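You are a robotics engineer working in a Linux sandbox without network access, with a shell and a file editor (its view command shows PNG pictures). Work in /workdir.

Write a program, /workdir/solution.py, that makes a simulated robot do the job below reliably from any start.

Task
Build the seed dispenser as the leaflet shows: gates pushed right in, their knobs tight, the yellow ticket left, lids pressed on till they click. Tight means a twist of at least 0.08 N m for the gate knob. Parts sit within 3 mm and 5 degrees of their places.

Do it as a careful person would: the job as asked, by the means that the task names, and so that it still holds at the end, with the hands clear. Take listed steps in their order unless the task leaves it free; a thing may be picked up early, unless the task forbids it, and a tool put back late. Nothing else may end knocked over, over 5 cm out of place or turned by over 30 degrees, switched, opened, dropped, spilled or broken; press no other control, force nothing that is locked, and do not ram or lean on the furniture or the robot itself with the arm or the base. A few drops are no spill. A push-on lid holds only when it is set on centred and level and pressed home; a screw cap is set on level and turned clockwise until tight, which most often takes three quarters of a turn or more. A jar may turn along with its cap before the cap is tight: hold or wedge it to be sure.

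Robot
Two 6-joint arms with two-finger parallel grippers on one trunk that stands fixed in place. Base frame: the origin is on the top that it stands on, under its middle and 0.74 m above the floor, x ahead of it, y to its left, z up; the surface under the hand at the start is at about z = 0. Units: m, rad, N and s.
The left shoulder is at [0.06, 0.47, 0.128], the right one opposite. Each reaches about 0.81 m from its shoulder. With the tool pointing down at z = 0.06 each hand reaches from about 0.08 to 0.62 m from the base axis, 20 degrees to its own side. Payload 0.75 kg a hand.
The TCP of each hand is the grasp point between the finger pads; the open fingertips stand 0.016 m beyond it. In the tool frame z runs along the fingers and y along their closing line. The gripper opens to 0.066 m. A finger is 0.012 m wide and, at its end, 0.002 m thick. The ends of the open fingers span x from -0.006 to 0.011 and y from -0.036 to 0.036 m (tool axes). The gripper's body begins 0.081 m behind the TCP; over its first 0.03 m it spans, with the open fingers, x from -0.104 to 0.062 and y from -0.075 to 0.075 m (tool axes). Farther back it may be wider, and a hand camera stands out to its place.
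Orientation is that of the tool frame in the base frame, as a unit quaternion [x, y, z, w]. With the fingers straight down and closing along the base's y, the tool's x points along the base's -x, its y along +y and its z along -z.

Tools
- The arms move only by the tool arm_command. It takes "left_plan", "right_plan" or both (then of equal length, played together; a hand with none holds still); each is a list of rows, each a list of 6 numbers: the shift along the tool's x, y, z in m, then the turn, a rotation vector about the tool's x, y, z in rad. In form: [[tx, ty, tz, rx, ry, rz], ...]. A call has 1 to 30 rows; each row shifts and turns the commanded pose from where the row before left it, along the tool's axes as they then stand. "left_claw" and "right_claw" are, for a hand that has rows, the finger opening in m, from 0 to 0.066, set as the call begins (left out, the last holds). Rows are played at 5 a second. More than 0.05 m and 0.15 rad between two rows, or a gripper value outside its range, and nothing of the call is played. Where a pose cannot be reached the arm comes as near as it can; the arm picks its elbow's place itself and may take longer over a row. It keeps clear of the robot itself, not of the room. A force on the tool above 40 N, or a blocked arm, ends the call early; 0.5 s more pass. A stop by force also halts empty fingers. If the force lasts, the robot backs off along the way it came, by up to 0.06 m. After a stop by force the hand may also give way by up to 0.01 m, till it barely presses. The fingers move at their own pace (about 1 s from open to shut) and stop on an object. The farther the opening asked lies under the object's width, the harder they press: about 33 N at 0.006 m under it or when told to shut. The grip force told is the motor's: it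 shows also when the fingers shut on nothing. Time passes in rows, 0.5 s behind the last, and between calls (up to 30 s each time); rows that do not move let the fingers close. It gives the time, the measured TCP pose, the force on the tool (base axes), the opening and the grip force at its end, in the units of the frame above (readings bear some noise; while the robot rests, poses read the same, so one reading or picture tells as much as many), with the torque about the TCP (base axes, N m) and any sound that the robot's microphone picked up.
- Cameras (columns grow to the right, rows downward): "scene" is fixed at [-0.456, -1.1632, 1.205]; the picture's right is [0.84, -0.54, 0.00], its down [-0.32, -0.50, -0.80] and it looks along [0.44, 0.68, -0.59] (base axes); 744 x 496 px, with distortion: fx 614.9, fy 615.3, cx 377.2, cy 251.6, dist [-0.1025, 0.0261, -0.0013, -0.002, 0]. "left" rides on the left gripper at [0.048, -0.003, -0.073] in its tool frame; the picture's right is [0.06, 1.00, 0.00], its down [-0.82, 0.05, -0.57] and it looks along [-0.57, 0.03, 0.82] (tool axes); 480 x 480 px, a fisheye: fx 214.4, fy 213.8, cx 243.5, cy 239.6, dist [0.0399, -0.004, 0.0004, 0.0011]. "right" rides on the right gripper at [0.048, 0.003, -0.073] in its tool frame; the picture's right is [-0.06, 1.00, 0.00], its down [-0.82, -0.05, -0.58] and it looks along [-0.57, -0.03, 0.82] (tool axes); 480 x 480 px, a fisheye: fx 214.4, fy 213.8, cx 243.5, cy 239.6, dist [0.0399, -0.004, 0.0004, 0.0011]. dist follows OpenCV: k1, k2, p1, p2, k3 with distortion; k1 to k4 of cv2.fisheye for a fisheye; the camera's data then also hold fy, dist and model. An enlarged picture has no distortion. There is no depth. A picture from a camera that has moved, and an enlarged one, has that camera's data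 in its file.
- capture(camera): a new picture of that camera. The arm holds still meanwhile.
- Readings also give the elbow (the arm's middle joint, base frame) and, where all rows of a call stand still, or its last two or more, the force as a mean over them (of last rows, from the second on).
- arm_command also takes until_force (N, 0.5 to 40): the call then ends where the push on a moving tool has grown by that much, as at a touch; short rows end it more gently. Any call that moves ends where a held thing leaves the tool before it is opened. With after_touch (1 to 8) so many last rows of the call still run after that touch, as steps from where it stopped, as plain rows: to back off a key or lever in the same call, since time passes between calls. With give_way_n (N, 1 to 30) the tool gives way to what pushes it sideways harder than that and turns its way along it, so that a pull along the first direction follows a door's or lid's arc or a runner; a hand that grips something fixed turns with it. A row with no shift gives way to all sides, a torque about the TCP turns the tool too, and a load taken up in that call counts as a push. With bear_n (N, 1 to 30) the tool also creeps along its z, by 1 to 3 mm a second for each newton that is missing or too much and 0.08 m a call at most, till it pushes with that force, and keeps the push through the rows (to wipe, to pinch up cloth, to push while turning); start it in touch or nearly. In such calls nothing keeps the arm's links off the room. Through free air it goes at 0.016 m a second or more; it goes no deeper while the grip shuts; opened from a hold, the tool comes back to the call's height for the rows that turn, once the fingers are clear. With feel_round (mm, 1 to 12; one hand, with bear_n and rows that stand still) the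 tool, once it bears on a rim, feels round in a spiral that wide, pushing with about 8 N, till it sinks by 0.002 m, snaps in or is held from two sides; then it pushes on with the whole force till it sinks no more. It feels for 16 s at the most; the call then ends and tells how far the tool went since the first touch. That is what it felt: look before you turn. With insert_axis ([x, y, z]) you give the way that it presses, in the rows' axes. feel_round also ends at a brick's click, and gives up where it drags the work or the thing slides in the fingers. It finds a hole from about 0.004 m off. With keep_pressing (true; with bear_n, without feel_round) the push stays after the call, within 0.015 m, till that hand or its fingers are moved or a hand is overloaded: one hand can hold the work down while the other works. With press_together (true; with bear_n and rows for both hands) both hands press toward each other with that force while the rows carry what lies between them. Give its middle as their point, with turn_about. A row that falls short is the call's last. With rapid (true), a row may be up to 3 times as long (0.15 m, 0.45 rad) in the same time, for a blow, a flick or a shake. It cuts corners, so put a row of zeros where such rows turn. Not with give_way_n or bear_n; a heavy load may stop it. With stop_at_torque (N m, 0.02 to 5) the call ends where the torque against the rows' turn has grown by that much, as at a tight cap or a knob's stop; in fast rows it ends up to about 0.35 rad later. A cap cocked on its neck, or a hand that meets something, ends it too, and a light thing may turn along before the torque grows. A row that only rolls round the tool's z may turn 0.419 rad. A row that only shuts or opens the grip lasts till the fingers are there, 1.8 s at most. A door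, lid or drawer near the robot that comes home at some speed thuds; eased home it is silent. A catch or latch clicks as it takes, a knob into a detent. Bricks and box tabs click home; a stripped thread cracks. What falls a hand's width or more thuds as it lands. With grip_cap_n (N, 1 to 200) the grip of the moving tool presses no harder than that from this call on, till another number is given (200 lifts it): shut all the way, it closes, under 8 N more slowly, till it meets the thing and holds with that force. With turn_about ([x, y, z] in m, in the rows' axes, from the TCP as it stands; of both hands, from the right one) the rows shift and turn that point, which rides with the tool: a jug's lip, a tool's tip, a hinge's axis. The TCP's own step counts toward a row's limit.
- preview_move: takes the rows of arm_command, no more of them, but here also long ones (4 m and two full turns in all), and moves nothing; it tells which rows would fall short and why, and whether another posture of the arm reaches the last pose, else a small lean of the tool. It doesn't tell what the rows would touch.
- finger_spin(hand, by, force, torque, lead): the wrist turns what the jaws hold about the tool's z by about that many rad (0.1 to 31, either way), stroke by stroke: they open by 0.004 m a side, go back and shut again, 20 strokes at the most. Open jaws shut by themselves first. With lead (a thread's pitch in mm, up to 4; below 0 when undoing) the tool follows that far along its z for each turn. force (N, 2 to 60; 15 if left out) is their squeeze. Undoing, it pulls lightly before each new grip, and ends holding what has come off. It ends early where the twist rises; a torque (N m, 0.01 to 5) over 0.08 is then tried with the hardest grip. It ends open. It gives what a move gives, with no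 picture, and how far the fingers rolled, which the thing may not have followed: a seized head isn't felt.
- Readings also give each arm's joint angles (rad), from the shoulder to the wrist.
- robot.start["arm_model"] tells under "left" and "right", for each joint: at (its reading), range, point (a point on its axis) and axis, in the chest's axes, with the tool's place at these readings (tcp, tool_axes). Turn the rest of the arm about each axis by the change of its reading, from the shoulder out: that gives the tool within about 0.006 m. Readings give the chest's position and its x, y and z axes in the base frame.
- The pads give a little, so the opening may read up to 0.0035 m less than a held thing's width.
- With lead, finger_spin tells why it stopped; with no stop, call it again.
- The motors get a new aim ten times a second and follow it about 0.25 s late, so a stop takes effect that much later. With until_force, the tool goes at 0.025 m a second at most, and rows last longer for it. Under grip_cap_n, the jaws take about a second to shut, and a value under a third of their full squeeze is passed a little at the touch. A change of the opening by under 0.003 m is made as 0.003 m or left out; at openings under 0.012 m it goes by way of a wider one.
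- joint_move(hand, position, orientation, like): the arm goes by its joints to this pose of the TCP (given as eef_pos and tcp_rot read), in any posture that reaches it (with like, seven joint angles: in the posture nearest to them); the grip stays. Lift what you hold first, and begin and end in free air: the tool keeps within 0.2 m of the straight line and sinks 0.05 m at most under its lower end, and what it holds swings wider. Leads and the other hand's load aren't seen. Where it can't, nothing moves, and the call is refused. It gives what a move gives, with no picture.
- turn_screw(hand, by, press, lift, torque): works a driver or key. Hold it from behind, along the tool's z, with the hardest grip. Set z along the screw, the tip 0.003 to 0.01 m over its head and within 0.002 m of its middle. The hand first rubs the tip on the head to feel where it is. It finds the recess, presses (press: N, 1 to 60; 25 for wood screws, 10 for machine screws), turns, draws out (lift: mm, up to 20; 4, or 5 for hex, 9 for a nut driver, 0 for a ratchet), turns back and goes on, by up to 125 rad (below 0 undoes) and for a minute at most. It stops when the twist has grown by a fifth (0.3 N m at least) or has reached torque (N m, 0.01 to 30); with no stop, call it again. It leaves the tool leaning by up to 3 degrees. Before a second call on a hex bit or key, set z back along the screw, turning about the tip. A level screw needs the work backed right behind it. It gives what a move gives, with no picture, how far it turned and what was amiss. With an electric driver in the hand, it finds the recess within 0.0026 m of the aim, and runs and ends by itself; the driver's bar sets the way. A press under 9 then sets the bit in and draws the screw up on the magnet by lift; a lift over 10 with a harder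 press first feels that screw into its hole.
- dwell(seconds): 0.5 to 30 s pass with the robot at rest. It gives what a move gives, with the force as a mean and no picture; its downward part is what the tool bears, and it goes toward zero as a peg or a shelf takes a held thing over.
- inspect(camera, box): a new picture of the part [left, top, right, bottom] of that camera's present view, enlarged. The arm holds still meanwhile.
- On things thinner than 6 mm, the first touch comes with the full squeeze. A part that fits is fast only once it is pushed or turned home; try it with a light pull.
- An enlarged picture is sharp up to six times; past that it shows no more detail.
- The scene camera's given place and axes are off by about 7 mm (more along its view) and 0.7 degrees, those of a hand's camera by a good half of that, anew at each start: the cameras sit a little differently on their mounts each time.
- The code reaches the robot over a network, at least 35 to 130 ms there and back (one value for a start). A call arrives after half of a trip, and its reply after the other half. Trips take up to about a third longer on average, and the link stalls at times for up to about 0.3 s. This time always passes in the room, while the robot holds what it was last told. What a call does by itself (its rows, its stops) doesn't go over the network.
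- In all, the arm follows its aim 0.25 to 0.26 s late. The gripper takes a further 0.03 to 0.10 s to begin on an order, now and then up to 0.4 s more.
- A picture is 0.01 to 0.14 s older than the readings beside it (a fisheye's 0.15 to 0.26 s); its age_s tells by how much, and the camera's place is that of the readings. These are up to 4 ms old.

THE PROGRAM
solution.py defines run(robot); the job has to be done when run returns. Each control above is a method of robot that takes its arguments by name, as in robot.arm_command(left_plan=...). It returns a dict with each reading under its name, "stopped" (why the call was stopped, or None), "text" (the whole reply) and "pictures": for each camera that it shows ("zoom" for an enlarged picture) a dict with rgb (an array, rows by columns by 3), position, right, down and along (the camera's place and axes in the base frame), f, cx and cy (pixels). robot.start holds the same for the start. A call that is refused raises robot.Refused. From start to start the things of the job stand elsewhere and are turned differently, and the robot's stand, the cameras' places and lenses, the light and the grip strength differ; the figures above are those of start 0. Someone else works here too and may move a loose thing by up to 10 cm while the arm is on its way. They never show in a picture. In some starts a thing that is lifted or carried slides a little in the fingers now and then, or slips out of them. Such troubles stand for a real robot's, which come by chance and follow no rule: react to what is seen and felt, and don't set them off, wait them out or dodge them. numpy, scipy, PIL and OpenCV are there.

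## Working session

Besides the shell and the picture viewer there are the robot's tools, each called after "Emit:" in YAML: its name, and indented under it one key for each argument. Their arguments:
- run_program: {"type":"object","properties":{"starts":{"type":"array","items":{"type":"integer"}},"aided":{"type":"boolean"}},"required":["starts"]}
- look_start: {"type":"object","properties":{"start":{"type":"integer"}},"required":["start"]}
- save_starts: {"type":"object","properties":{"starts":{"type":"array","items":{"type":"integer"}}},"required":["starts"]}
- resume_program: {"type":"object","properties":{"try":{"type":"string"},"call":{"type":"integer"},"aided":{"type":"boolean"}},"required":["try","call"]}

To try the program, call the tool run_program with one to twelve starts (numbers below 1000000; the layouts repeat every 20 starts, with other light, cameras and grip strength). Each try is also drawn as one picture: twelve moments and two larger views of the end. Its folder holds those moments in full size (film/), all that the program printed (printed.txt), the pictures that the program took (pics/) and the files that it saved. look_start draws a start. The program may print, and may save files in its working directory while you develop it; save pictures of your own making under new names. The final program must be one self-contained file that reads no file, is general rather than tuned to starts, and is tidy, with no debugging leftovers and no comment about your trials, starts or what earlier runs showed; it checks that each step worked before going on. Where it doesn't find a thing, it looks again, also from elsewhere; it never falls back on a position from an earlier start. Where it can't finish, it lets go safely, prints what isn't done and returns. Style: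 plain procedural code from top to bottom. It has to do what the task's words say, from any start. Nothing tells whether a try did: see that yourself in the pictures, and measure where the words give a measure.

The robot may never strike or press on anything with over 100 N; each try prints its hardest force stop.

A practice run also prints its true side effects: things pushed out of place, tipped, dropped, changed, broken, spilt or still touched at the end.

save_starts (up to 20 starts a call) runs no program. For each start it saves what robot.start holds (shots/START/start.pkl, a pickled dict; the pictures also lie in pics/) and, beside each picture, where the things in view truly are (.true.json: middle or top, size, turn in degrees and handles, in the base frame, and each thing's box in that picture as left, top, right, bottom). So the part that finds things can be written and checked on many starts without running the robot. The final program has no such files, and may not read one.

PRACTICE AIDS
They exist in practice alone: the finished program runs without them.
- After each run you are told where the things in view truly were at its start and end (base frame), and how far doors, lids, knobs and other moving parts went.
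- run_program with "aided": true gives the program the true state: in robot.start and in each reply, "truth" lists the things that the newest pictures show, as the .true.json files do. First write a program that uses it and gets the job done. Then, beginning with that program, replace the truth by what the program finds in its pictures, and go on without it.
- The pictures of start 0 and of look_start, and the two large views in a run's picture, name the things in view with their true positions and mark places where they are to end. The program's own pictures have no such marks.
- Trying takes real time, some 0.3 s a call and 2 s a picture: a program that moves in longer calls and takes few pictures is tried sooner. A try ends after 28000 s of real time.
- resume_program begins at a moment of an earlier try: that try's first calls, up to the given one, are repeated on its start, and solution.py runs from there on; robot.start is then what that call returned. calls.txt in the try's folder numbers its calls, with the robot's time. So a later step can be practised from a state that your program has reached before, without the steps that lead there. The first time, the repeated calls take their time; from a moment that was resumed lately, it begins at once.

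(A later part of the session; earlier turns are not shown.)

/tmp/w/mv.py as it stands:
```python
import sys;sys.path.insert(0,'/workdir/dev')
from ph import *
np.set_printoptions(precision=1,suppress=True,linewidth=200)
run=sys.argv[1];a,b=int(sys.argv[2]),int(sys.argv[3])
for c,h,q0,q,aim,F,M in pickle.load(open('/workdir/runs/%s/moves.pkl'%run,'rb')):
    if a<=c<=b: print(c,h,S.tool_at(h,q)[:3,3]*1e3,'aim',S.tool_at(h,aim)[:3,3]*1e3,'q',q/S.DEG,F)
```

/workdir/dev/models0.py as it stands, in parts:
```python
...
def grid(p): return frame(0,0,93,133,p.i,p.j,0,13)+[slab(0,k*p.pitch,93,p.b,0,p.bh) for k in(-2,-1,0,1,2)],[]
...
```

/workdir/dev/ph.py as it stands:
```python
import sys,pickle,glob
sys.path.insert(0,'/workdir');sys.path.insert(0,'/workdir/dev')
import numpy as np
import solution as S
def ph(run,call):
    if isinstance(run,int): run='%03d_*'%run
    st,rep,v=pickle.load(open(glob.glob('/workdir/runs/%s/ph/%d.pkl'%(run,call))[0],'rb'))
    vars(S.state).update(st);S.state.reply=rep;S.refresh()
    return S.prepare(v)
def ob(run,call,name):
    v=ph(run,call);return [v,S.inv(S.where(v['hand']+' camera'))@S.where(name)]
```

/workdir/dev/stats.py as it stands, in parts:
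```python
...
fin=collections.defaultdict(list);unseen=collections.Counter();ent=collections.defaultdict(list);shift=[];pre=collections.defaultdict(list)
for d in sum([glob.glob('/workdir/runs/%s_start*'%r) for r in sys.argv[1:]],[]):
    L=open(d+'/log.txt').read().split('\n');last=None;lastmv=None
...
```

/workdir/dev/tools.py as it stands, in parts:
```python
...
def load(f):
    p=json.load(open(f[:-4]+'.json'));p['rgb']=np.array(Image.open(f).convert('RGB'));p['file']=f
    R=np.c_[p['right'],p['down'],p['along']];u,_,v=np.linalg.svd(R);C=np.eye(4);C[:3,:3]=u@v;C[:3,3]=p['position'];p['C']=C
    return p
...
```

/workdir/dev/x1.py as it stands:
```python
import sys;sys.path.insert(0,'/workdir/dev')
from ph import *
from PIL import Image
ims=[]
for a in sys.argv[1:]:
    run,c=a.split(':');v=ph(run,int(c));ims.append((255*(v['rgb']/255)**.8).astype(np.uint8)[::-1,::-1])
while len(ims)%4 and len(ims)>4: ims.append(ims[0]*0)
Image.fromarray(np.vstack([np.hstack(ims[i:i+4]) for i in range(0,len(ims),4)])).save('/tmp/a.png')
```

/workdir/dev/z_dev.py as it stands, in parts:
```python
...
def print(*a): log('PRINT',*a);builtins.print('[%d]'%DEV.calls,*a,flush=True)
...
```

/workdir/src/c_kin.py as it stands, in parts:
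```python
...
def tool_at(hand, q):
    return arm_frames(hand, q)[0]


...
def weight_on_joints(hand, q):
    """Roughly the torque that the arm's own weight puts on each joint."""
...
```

```bash
cd /workdir; grep -v "stops so far" runs/032_start17/log.txt | awk '/^\[(27[89]|28[0-9]) /' | cut -c1-200; cd /tmp/w; python mv.py 032_start17 277 287;  python /workdir/dev/x1.py 032_start16:374 032_start17:295 032_start18:347 032_start23:284 032_start19:129 030_start9:119 030_start6:748 032_start16:376
```

```text
[279 383s]   accept #178 l foot m=0.29 n=1872 d [-2.5 -0.3 -0.5 -0.1  0.1 -0.2] sd [1.4 1.4 0.8 0.2 0.2 0.5]
[279 383s]   accept #179 l bracket m=0.38 n=413 d [-0.5  0.4  0.4  0.9 -0.3 -2.1] sd [0.7 0.8 0.8 0.6 0.6 0.6]
[279 383s]   NO MATCH #180 r ['foot', 'pan'] (np.float64(0.27), 718)
[279 383s]   accept #181 r bracket m=0.36 n=596 d [-2.5  0.9  0.  -1.4  0.3  0.3] sd [1.6 1.6 2.1 0.6 0.5 0.5]
[279 383s]   SHIFTED spout 2 [-4.6 -4.3 -2.4 -3.9  5.1  0.5]
[279 383s]   accept #182 l spout 2 m=0.58 n=625 d [-1.3 -0.2  1.2 -0.4  0.5  0.3] sd [3.2 0.8 1.9 0.7 2.5 0.7]
[279 383s]   accept #183 r spout 2 m=0.67 n=488 d [ 0.2 -1.2 -1.8  0.1 -0.4 -0.5] sd [0.9 0.9 0.7 0.5 0.4 0.4]
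[279 383s]   LOOK spout 2 True go 39.3 aside [-47.6 -56.    0. ] turn [-5.9  7.3 -1.6]
[280 383s]    > arm_command stopped in row 4 (left hand): the held thing left the tool; the commanded pose is now the measured one
[280 386s] PRINT Trouble: the left arm was stopped: stopped in row 4 (left hand): the held thing left the tool; the commanded pose is now the measured one.
[280 386s] RECOVER {'left': (['spout 2'], 0.0), 'right': ([], 0.066)} set()
[280 386s] CHECKPOINT trouble call 280 real 540 cpu 29
[282 388s]     mv go 33.1 aside [ 9.4 12.9  0. ] turn [-0.7  4.9  3.5] F [-0.7, 1.1, 1.9] M [0.05, -0.01, 0.04] e [-0.  -0.4 -0.1 -0.  -0.1  0. ] op 0.0
[287 395s] STEP spout -1
[287 395s] GRASP left spout 2 grip [ 0.  0. 60.] yaw 0 tilt 20 [427.  94.  94.  -0.   0.  -2.]
[289 397s]   accept #184 l foot m=0.29 n=2605 d [-0.8  1.3 -0.  -0.  -0.1 -0.7] sd [1.  1.  0.5 0.2 0.2 0.5]
[289 397s]   NO MATCH #185 l ['spout 2'] (np.float64(0.23), 665)
[289 397s] PRINT Trouble: the spout is not where it was.
[289 397s] RECOVER {'left': ([], 0.066), 'right': ([], 0.066)} {'spout 2'}
[289 397s] CHECKPOINT trouble call 289 real 551 cpu 29
277 right [299.6 -17.5 186.8] aim [302.1 -16.6 194.9] q [  71.     8.3  123.9 -141.9   40.   152.9] [-2.8, -3.1, 0.1]
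282 left [443.4 117.6 200.5] aim [443.9 117.8 205. ] q [ 50.3  27.5  58.8 -20.7  86.2  51.5] [-0.7, 1.1, 1.9]
283 left [442.8 117.2 199.4] aim [443.9 117.8 205. ] q [ 50.3  27.6  58.9 -20.4  86.2  51.5] [-0.7, 0.0, 1.6]
284 left [442.8 117.2 199.2] aim [443.9 117.8 205. ] q [ 50.3  27.6  58.9 -20.4  86.2  51.5] [0.5, 0.6, 1.6]
285 left [429.7 115.3 226.9] aim [428.3 116.1 247.6] q [ 51.7  27.7  53.3 -20.5  92.9  50.7] [-0.8, 0.3, -2.4]
286 right [299.7 -17.1 186.8] aim [302.1 -16.6 194.9] q [  71.     8.4  123.7 -141.8   39.8  152.8] [0.7, -0.7, -1.1]
287 right [272.8 -45.  190. ] aim [273.7 -45.8 200.5] q [  74.2    2.6  130.9 -138.4   42.4  151.4] [2.2, 3.6, -2.3]
```

View /tmp/a.png

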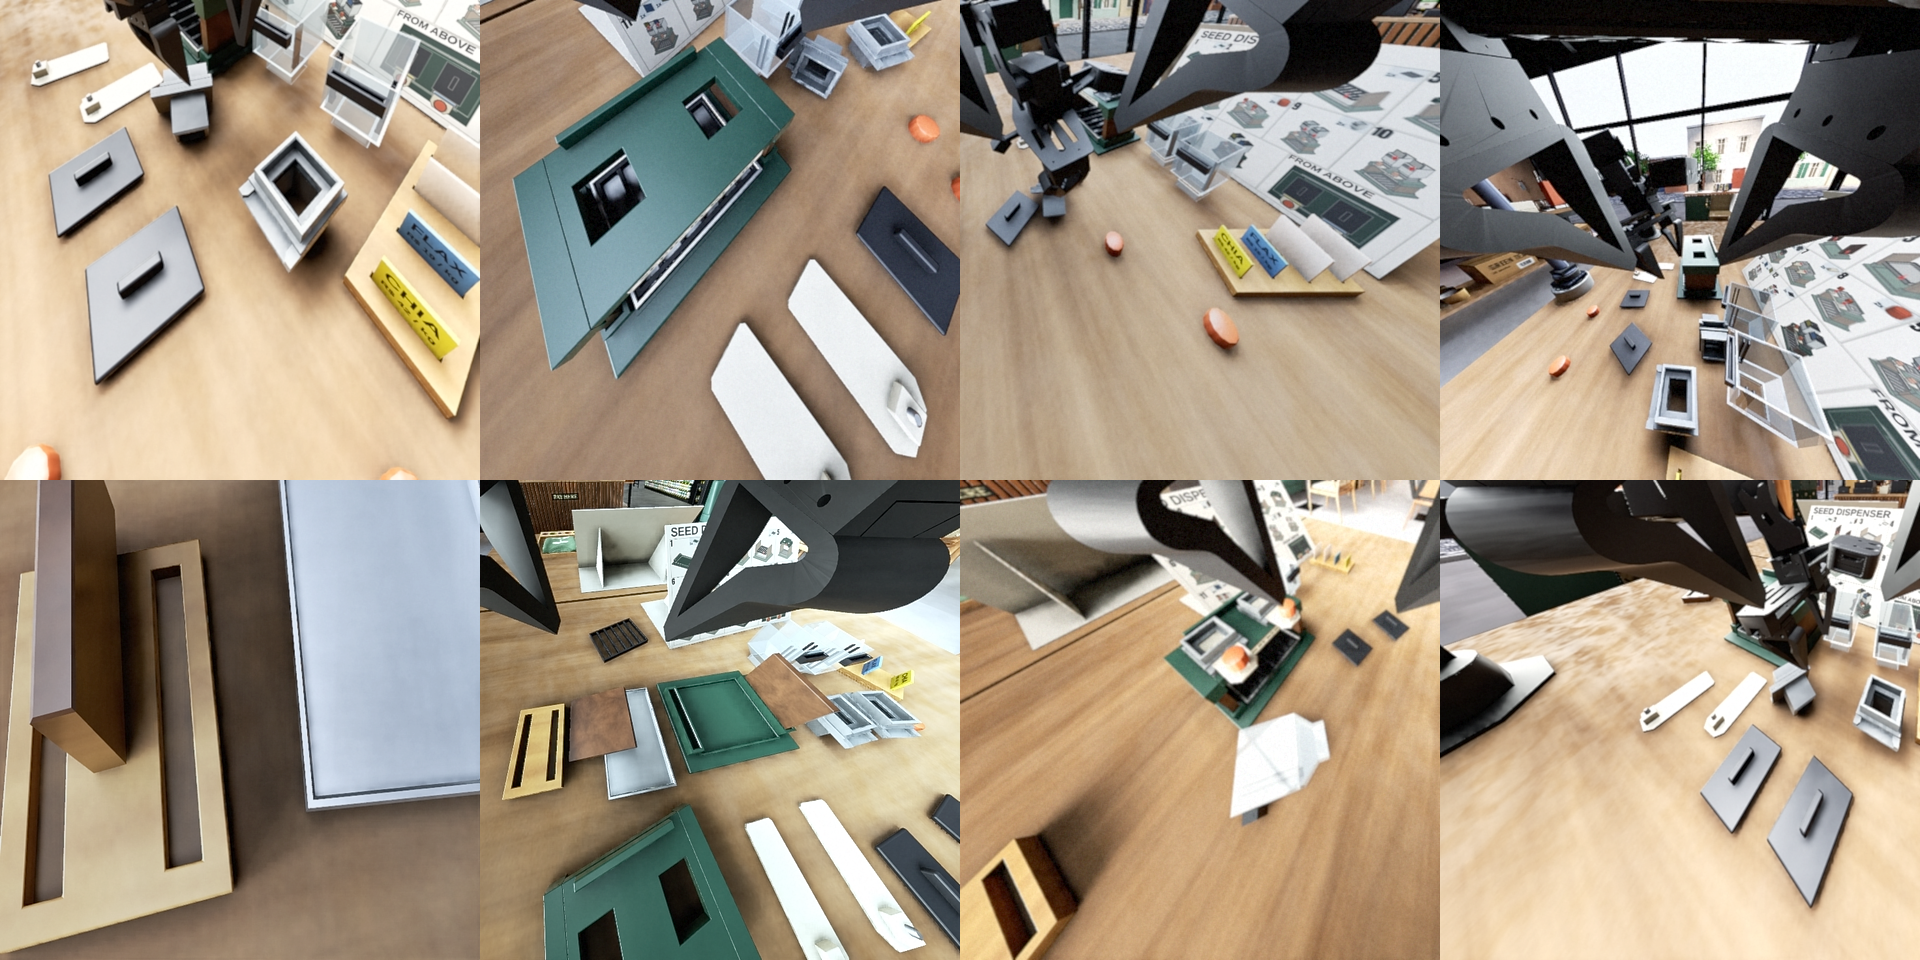

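```bash
cd /workdir; grep -v "stops so far" runs/032_start17/log.txt | awk '/^\[(27[3-7]) /' | cut -c1-200; cd /tmp/w; python mv.py 032_start17 272 277;  python /workdir/dev/x1.py 032_start17:274 032_start17:278 032_start17:279 032_start17:289
```

```text
[274 370s]   accept #177 l spout 2 m=0.59 n=643 d [ 0.   0.1  0.1 -0.1  0.1 -0.2] sd [2.6 1.1 1.6 1.  2.  1. ]
[274 370s]   in hand [-0.   0.1 -1.4  0.1  0.1  0.1]
[274 370s] CHECKPOINT holding spout 2 call 274 real 507 cpu 26
[275 374s]     mv go 41.1 aside [-49.9 -50.2   0. ] turn [-2.   2.  -4.4] F [-0.7, -24.3, 1.8] M [-0.98, 0.2, 0.06] e [-6.3 -1.4 -0.1 -2.3  1.4 -2.6] op 48.3
272 left [375.6  -3.1  72. ] aim [378.5  -3.4  77.8] q [ 63.4  42.7  56.9 -21.3  74.9  68.3] [0.7, -3.1, 6.4]
273 left [375.   -0.3 101. ] aim [378.   -2.6 127.9] q [ 63.3  42.1  52.4 -20.9  80.9  66.5] [1.3, -1.0, -3.1]
275 left [388.5  55.2 204.5] aim [433.8 104.  219.7] q [ 57.6  28.4  55.9 -16.   86.1  54.3] [-0.7, -24.3, 1.8]
277 right [299.6 -17.5 186.8] aim [302.1 -16.6 194.9] q [  71.     8.3  123.9 -141.9   40.   152.9] [-2.8, -3.1, 0.1]
```

View /tmp/a.png

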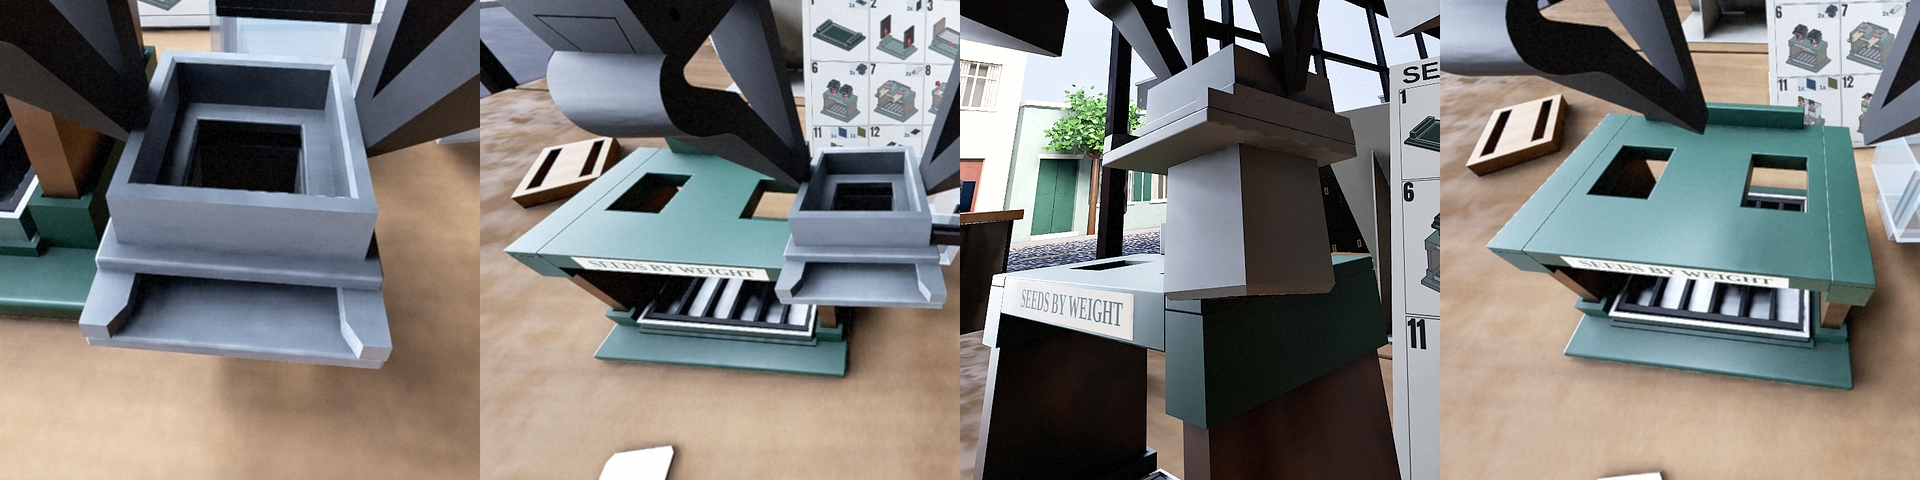

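```bash
cd /tmp/w; cat > s2.py <<'E'
import sys;sys.path.insert(0,'/workdir/dev')
from ph import *
import glob
np.set_printoptions(precision=2,suppress=True,linewidth=200)
R=[]
for k,d in enumerate(sorted(glob.glob('/workdir/runs/03[02]_start*'))):
    try: M=pickle.load(open(d+'/moves.pkl','rb'))
    except: continue
    for c,h,q0,q,aim,F,Mo in M:
        dist=np.linalg.norm(S.tool_at(h,q)[:3,3]-S.tool_at(h,q0)[:3,3])
        if 0.018<dist<0.06 and h=='left': R.append(np.r_[k,(q-q0)/S.DEG,S.weight_on_joints(h,q),(q-aim)/S.DEG])
R=np.array(R);print(len(R))
for j in range(6):
    for s in (-1,1):
        r=R[s*R[:,1+j]>0.6];L=r[:,7+j];e=r[:,13+j]
        A=np.c_[np.ones(len(r)),L];w=np.ones(len(r))
        for it in range(10):
            p=np.linalg.lstsq(A*w[:,None],e*w,rcond=None)[0];res=e-A@p;w=1/np.sqrt(1+(res/.3)**2)
        print(j,s,len(r),'load',np.percentile(L,[5,50,95]),'fit',p,'res',np.percentile(res,[2,25,75,98]))
for j in (1,2):
  for s in (-1,1):
    print(j,s,np.array([np.median((R[:,13+j]/R[:,7+j])[(R[:,0]==k)&(s*R[:,1+j]>0.6)]) for k in np.unique(R[:,0])]))
E
python s2.py 2>/dev/null; cat /workdir/dev/plan_test.py /workdir/dev/mock.py
```

```text
1079
0 -1 168 load [0. 0. 0.] fit [0.14 0.  ] res [-0.51 -0.15  0.17  1.46]
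0 1 160 load [0. 0. 0.] fit [-0.09  0.  ] res [-0.38 -0.1   0.11  0.43]
1 -1 456 load [3.63 6.59 8.73] fit [0.13 0.2 ] res [-0.75 -0.29  0.3   0.72]
1 1 389 load [2.89 6.56 8.85] fit [-0.38  0.06] res [-0.75 -0.32  0.3   0.74]
2 -1 647 load [3.16 3.72 3.96] fit [0.55 0.02] res [-1.22 -0.37  0.29  0.96]
2 1 361 load [3.1  3.67 3.93] fit [ 0.37 -0.18] res [-1.12 -0.3   0.25  0.9 ]
3 -1 94 load [-0.25  0.07  0.31] fit [0.08 0.75] res [-1.07 -0.21  0.23  0.85]
3 1 145 load [-0.31  0.07  0.31] fit [-0.15  0.54] res [-1.07 -0.32  0.22  0.87]
4 -1 446 load [-0.03  0.03  0.36] fit [ 0.39 -0.56] res [-0.64 -0.22  0.24  0.79]
4 1 633 load [-0.04  0.02  0.23] fit [-0.1   0.34] res [-0.68 -0.21  0.22  0.76]
5 -1 227 load [-0.  0.  0.] fit [ 0.17 -0.  ] res [-0.75 -0.2   0.25  0.83]
5 1 168 load [-0. -0.  0.] fit [-0.09  0.  ] res [-0.75 -0.18  0.23  1.62]
1 -1 [0.18 0.23 0.18 0.18 0.18 0.19 0.17 0.16 0.18 0.18 0.19 0.28 0.28 0.26 0.29 0.24 0.25 0.32 0.3  0.27 0.25 0.32 0.26]
1 1 [-0.05 -0.01 -0.06 -0.05 -0.07 -0.04 -0.07 -0.05 -0.07 -0.05 -0.06  0.02  0.04  0.02  0.08  0.09  0.03  0.05  0.06  0.06  0.01  0.03  0.02]
2 -1 [ 0.1   0.02  0.08  0.11  0.15 -0.02  0.11  0.13  0.13  0.11  0.17  0.22  0.2   0.29  0.14  0.3   0.27  0.19  0.24  0.22  0.25  0.24  0.26]
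2 1 [-0.14 -0.21 -0.13 -0.14 -0.04 -0.2  -0.13 -0.08 -0.07 -0.19 -0.15 -0.02 -0.04 -0.01 -0.09  0.1   0.02 -0.07 -0.05 -0.02  0.01  0.01  0.04]
import sys;sys.path.insert(0,'/workdir/dev')
from mock import *
S.sense=lambda *a,**k:.8
S.sense_together=lambda *a,**k:.8
oc=S.close_on
def gd(g):
    T=g.tool@inv(PINCH);return '%d/%d'%(round(np.degrees(np.arctan2(T[1,1],T[0,1]))-90+180)%360-180,round(np.degrees(np.arccos(-T[2,2]))))
def co(h,n,g,t): state.robot.o[h]=g.width;sc=S.set_claw;S.set_claw=lambda h,o:sc(h,g.width);oc(h,n,g,t);S.set_claw=sc;out.append('%s:%s(%s)'%(h[0],n.replace(' ',''),gd(g)))
S.close_on=co
S.press=lambda *a:None
S.screw_on=lambda h,n,s:S.glide(h,tool_for(n,s,0))
S.slack=lambda h,c:np.zeros(6)
pd=S.put_down
def p(h,n,T): out.append('@%d,%d,%d'%tuple(show(T)[[0,1,5]]));pd(h,n,T)
S.put_down=p
lj=S.look_at_joint
def l(n,s):
    if state.parked['right'] and kind_of(n)!='knob': out.append('NOWATCH')
    return lj(n,s)
S.look_at_joint=l
def skip(first):
    for kind,side in LEAFLET[:first]:
        names=[n for n in state.things if kind_of(n)==kind and n not in state.mounted.values()]
        mount_now(names[0],kind,side,seat_for(kind,side))
if __name__=='__main__':
  first,last=int(sys.argv[1]),int(sys.argv[2])
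  for n in map(int,sys.argv[3:]):
    try: r=setup(n)
    except Exception as e: print(n,'setup',repr(e));continue
    out=[];t=time.time();skip(first)
    try:
        for kind,side in LEAFLET[first:last]: S.mount(kind,side)
    except Trouble as e: out.append('FAIL %s %s'%(e,[f.name for f in traceback.extract_tb(e.__traceback__)][1:]))
    print(n,'cpu %.0fs sim %.0f calls %d pics %d'%(time.time()-t,r.t,r.calls,r.pics),' '.join(out),flush=True)
# kinematic stand-in for the robot, to test the planning offline
import sys,pickle,json,traceback,time
sys.path.insert(0,'/workdir')
import numpy as np
import solution as S
from solution import *
class Mock:
    class Refused(Exception): pass
    def __init__(s,n):
        s.start=pickle.load(open('/workdir/shots/%d/start.pkl'%n,'rb'));s.q={h:read_joints(s.start,h) for h in HANDS};s.T={h:tool_at(h,s.q[h]) for h in HANDS};s.o={h:.066 for h in HANDS};s.t=0;s.calls=0;s.pics=0
    def reply(s):
        r={'stopped':None,'text':'','clock':s.t}
        for h in HANDS:
            q=joints_for(h,s.T[h]);q=s.q[h] if q is None else q;s.q[h]=q
            r.update({h+'_joint angles':np.insert(q,2,0),h+'_eef_pos':s.T[h][:3,3],h+'_opening':s.o[h],h+'_force':[0,0,0],h+'_moment':[0,0,0]})
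        return r
    def arm_command(s,**a):
        s.calls+=1;s.t+=.6
        for h in HANDS:
            assert len(a.get(h+'_plan',[]))<=30
            for row in a.get(h+'_plan',[]):
                assert np.linalg.norm(row[:3])<.05 and np.linalg.norm(row[3:])<.15,row
                s.T[h]=s.T[h]@twist(np.array(row));s.t+=.2
            if h+'_claw' in a: s.o[h]=a[h+'_claw']
        return s.reply()
    def inspect(s,camera,box):
        s.pics+=1;assert box[2]>box[0] and box[3]>box[1]
        return {'pictures':{'zoom':dict(rgb=np.full((480,480,3),100,np.uint8),f=400,cx=240,cy=400)}}
NAMES={'dispenser foot':'foot','bin bracket':'bracket','spill pan':'pan','spill grid':'grid','side panel':'panel','spout housing':'spout','slide gate':'gate','seed hopper':'hopper','hopper pane':'pane','chia price ticket':'ticket 1','flax price ticket':'ticket 2'}
def setup(n):
    r=Mock(n);start_beliefs(r);refresh();state.parked={h:False for h in HANDS};state.unknown=[]
    tr=json.load(open('/workdir/shots/%d/pics/000_scene.true.json'%n))['things'];by={}
    for t in tr: by.setdefault(NAMES.get(t['name'],t['name']),[]).append(pose(t['centre'][0],t['centre'][1],0,t['yaw']+90))
    for k in('foot','pan','grid','bracket'): enter(k,by[k][0])
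    for k,dx in(('spout',.005),('gate',0),('hopper',.0047)):
        for i,T in enumerate(by[k]): enter('%s %d'%(k,i+1),T@pose(dx))
    T=by['panel'][0].copy();T[:3,3]=(by['panel'][0][:3,3]+by['panel'][1][:3,3])/2;enter('block',T)
    enter('rack',by['ticket 1'][0]@pose(.06))
    g=min(by['gate'],key=lambda T:T[1,3])[:3,3]
    for i in(1,2): enter('lid %d'%i,pose(g[0]-.03,g[1]-.02-.08*i,0,0));enter('knob %d'%i,pose(g[0]-.05+.05*i-.05,g[1]-.27,0,0))
    for h in HANDS: park(h)
    return r
def mount_now(name,kind,side,seat):
    believe(name,seat.holder,seat.pose,spread(.3,.3));state.mounted[kind,side]=name
def from_ck(path,n=1):
    r=Mock(n);vars(state).update(pickle.load(open(path,'rb')));state.robot=r
    for h in HANDS: r.q[h]=state.aim[h];r.T[h]=tool_at(h,state.aim[h]);r.o[h]=opening_of(h)
    refresh();return r
def show(T): return np.r_[T[:3,3]*1e3,Rotation.from_matrix(T[:3,:3]).as_euler('ZYX',degrees=True)[::-1]].round(1)
```

```bash
cd /tmp/w; grep -n "def slack" -A12 /workdir/dev/src_030/f_move.py; grep -n "SHOULDER_FRICTION" /workdir/dev/src_030/f_move.py; cat > s3.py <<'E'
import sys;sys.path.insert(0,'/workdir/dev')
from ph import *
import glob
import matplotlib;matplotlib.use('Agg');import matplotlib.pyplot as plt
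fig,ax=plt.subplots(2,3,figsize=(18,11))
for row,b in enumerate(('030','032')):
  R=[]
  for k,d in enumerate(sorted(glob.glob('/workdir/runs/%s_start*'%b))):
    try: M=pickle.load(open(d+'/moves.pkl','rb'))
    except: continue
    for c,h,q0,q,aim,F,Mo in M:
        if h=='left' and np.abs(q-q0).max()<2*S.DEG: R.append(np.r_[k,(q-q0)/S.DEG,S.weight_on_joints(h,q),(aim-q)/S.DEG])
  R=np.array(R)
  for col,j in enumerate((1,2,4)):
    ax[row,col].scatter(R[:,1+j],R[:,13+j]/(R[:,7+j] if j<3 else 1),s=3,c=R[:,0],cmap='tab20');ax[row,col].set_xlim(-1.2,1.2);ax[row,col].set_ylim((-.6,.3) if j<3 else (-1.2,1.2));ax[row,col].grid();ax[row,col].set_title('%s j%d'%(b,j))
plt.tight_layout();plt.savefig('/tmp/a.png',dpi=80)
E
python s3.py
```

```text
89:def slack(hand, change):
90-    """What a change of the joints needs on top to get over their friction."""
91-    way = np.sign(change) * (np.abs(change) > np.array([0.02, 0.1, 0.02, 0.02, 0.02, 0.02]) * DEG)
92-    extra = np.where(way != state.way[hand], way * FRICTION, 0)
93-    state.way[hand] = np.where(way != 0, way, state.way[hand])
94-    lead = (state.aim[hand] - state.q[hand])[1]
95-    if way[1] > 0:
96-        extra[1] = max(0, 0.05 * DEG - lead)
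97-    if way[1] < 0:
98-        extra[1] = min(0, -SHOULDER_FRICTION * weight_on_joints(hand, state.q[hand])[1] - lead)
99-    return extra
100-
101-
5:SHOULDER_FRICTION = 0.13 * DEG
98:        extra[1] = min(0, -SHOULDER_FRICTION * weight_on_joints(hand, state.q[hand])[1] - lead)Traceback (most recent call last):
  File "/tmp/w/s3.py", line 4, in <module>
    import matplotlib;matplotlib.use('Agg');import matplotlib.pyplot as plt
    ^^^^^^^^^^^^^^^^^
ModuleNotFoundError: No module named 'matplotlib'
```

View /tmp/a.png

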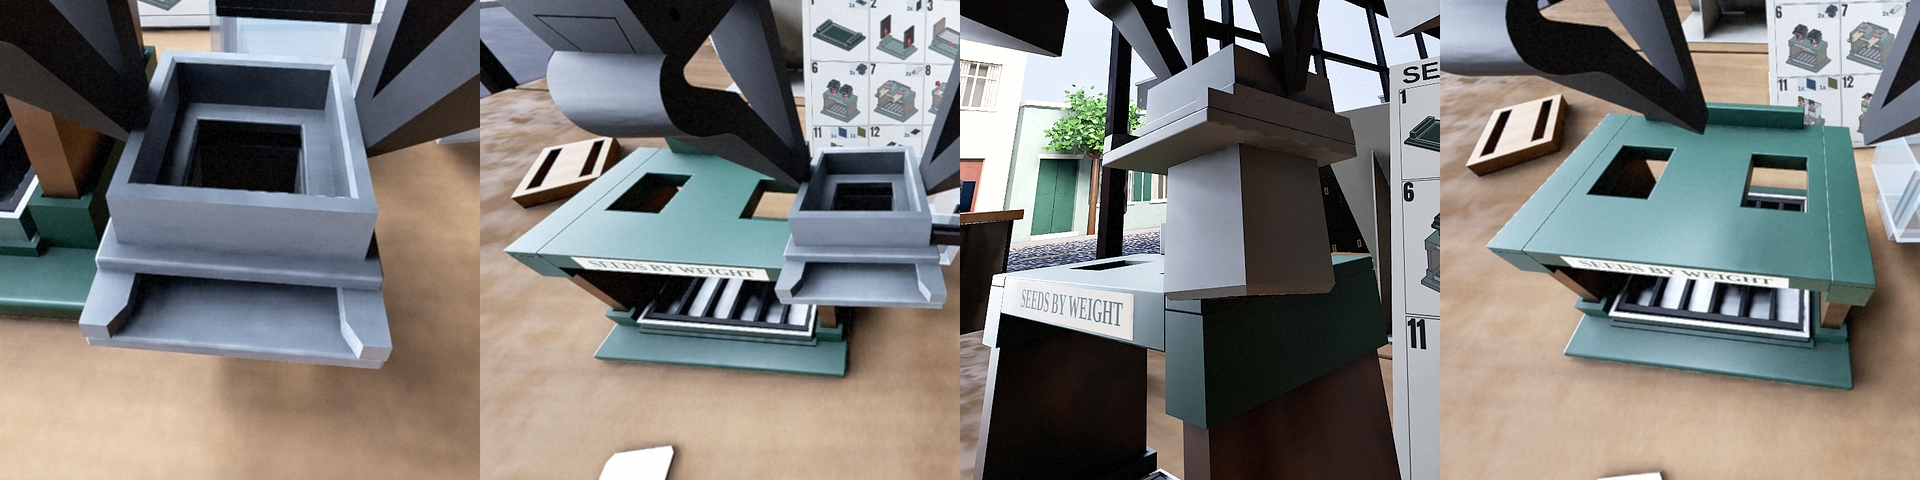

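```bash
cd /tmp/w; cat > s3.py <<'E'
import sys;sys.path.insert(0,'/workdir/dev')
from ph import *
import glob
np.set_printoptions(precision=2,suppress=True,linewidth=200)
for row,b in enumerate(sys.argv[1:]):
  R=[]
  for k,d in enumerate(sorted(glob.glob('/workdir/runs/%s_start*'%b))):
    try: M=pickle.load(open(d+'/moves.pkl','rb'))
    except: continue
    for c,h,q0,q,aim,F,Mo in M:
        if h=='left' and np.abs(q-q0).max()<2*S.DEG: R.append(np.r_[k,(q-q0)/S.DEG,S.weight_on_joints(h,q),(aim-q)/S.DEG])
  R=np.array(R)
  for j in (1,2):
    for lo,hi in ((-2,-.5),(-.5,-.2),(-.2,-.07),(-.07,.07),(.07,.2),(.2,.5),(.5,2)):
        r=R[(R[:,1+j]>lo)&(R[:,1+j]<=hi)];print(b,j,(lo,hi),len(r),np.percentile(r[:,13+j]/r[:,7+j],[5,25,50,75,95]))
  for s in (-1,1):
    print('per run',s,np.array([np.median((R[:,14]/R[:,8])[(R[:,0]==k)&(s*R[:,2]>0.15)]) for k in np.unique(R[:,0])]))
    for lo in (2,4,6,8):
        r=R[(s*R[:,2]>.15)&(R[:,8]>lo)&(R[:,8]<lo+2)];print('  load',lo,len(r),np.percentile(r[:,14],[10,25,50,75,90]))
E
python s3.py 030 032
```

```text
030 1 (-2, -0.5) 77 [-0.25 -0.21 -0.17 -0.06  0.09]
030 1 (-0.5, -0.2) 170 [-0.25 -0.2  -0.16 -0.12  0.13]
030 1 (-0.2, -0.07) 185 [-0.25 -0.2  -0.16 -0.11  0.09]
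030 1 (-0.07, 0.07) 2138 [-0.21 -0.09  0.    0.04  0.11]
030 1 (0.07, 0.2) 296 [-0.03  0.01  0.04  0.06  0.13]
030 1 (0.2, 0.5) 415 [-0.03  0.02  0.04  0.07  0.12]
030 1 (0.5, 2) 329 [-0.04  0.01  0.05  0.09  0.17]
030 2 (-2, -0.5) 157 [-0.22 -0.14 -0.07  0.06  0.28]
030 2 (-0.5, -0.2) 163 [-0.19 -0.1  -0.01  0.08  0.2 ]
030 2 (-0.2, -0.07) 149 [-0.23 -0.09  0.02  0.05  0.35]
030 2 (-0.07, 0.07) 1653 [-0.16 -0.03  0.01  0.11  0.32]
030 2 (0.07, 0.2) 329 [-0.06  0.01  0.11  0.2   0.33]
030 2 (0.2, 0.5) 420 [-0.05  0.05  0.12  0.2   0.35]
030 2 (0.5, 2) 739 [-0.04  0.06  0.14  0.23  0.37]
per run -1 [  nan -0.1  -0.17 -0.18 -0.17 -0.14 -0.2  -0.17 -0.13 -0.14 -0.15 -0.03]
  load 2 6 [-0.56 -0.16 -0.13 -0.12  0.01]
  load 4 43 [-0.99 -0.87 -0.71 -0.46  0.78]
  load 6 197 [-1.74 -1.48 -1.15 -0.77  0.05]
  load 8 45 [-2.09 -1.76 -1.51 -1.14 -0.29]
per run 1 [ nan 0.05 0.01 0.05 0.04 0.03 0.05 0.05 0.08 0.07 0.02 0.08]
  load 2 37 [0.17 0.26 0.42 0.56 0.8 ]
  load 4 237 [0.14 0.25 0.41 0.53 0.66]
  load 6 409 [-0.14  0.11  0.28  0.44  0.62]
  load 8 151 [-0.41 -0.21  0.05  0.26  0.4 ]
032 1 (-2, -0.5) 112 [-0.35 -0.3  -0.26 -0.14  0.09]
032 1 (-0.5, -0.2) 172 [-0.35 -0.3  -0.27 -0.2   0.09]
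032 1 (-0.2, -0.07) 221 [-0.34 -0.3  -0.26 -0.19  0.02]
032 1 (-0.07, 0.07) 1886 [-0.29 -0.2  -0.15 -0.02  0.02]
032 1 (0.07, 0.2) 218 [-0.16 -0.06 -0.02  0.01  0.08]
032 1 (0.2, 0.5) 300 [-0.08 -0.04 -0.02 -0.    0.04]
032 1 (0.5, 2) 334 [-0.1  -0.06 -0.04 -0.02  0.04]
032 2 (-2, -0.5) 191 [-0.4  -0.31 -0.23 -0.16  0.  ]
032 2 (-0.5, -0.2) 133 [-0.35 -0.27 -0.19 -0.11  0.06]
032 2 (-0.2, -0.07) 145 [-0.33 -0.24 -0.16 -0.04  0.06]
032 2 (-0.07, 0.07) 1390 [-0.25 -0.14 -0.06  0.    0.12]
032 2 (0.07, 0.2) 312 [-0.14 -0.05 -0.01  0.06  0.17]
032 2 (0.2, 0.5) 428 [-0.19 -0.09 -0.02  0.06  0.18]
032 2 (0.5, 2) 644 [-0.16 -0.05  0.01  0.09  0.21]
per run -1 [-0.28 -0.26 -0.18 -0.26 -0.1  -0.24 -0.28 -0.3  -0.27  0.09 -0.27 -0.25]
  load 2 6 [-1.4  -1.3  -1.11 -0.67 -0.4 ]
  load 4 86 [-1.86 -1.69 -1.5  -1.18 -0.51]
  load 6 208 [-2.28 -2.09 -1.84 -1.05  0.33]
  load 8 40 [-2.39 -2.23 -1.84 -0.89  0.34]
per run 1 [-0.02 -0.03 -0.01 -0.08 -0.02 -0.02 -0.08 -0.05 -0.05 -0.02 -0.02 -0.02]
  load 2 54 [-0.36 -0.22 -0.03  0.11  0.2 ]
  load 4 245 [-0.38 -0.25 -0.13 -0.02  0.06]
  load 6 287 [-0.51 -0.36 -0.2  -0.09  0.06]
  load 8 119 [-0.73 -0.56 -0.32 -0.15  0.02]
numpy/_core/fromnumeric.py:3860: RuntimeWarning: Mean of empty slice.
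  return _methods._mean(a, axis=axis, dtype=dtype,
numpy/_core/_methods.py:144: RuntimeWarning: invalid value encountered in scalar divide
  ret = ret.dtype.type(ret / rcount)
```

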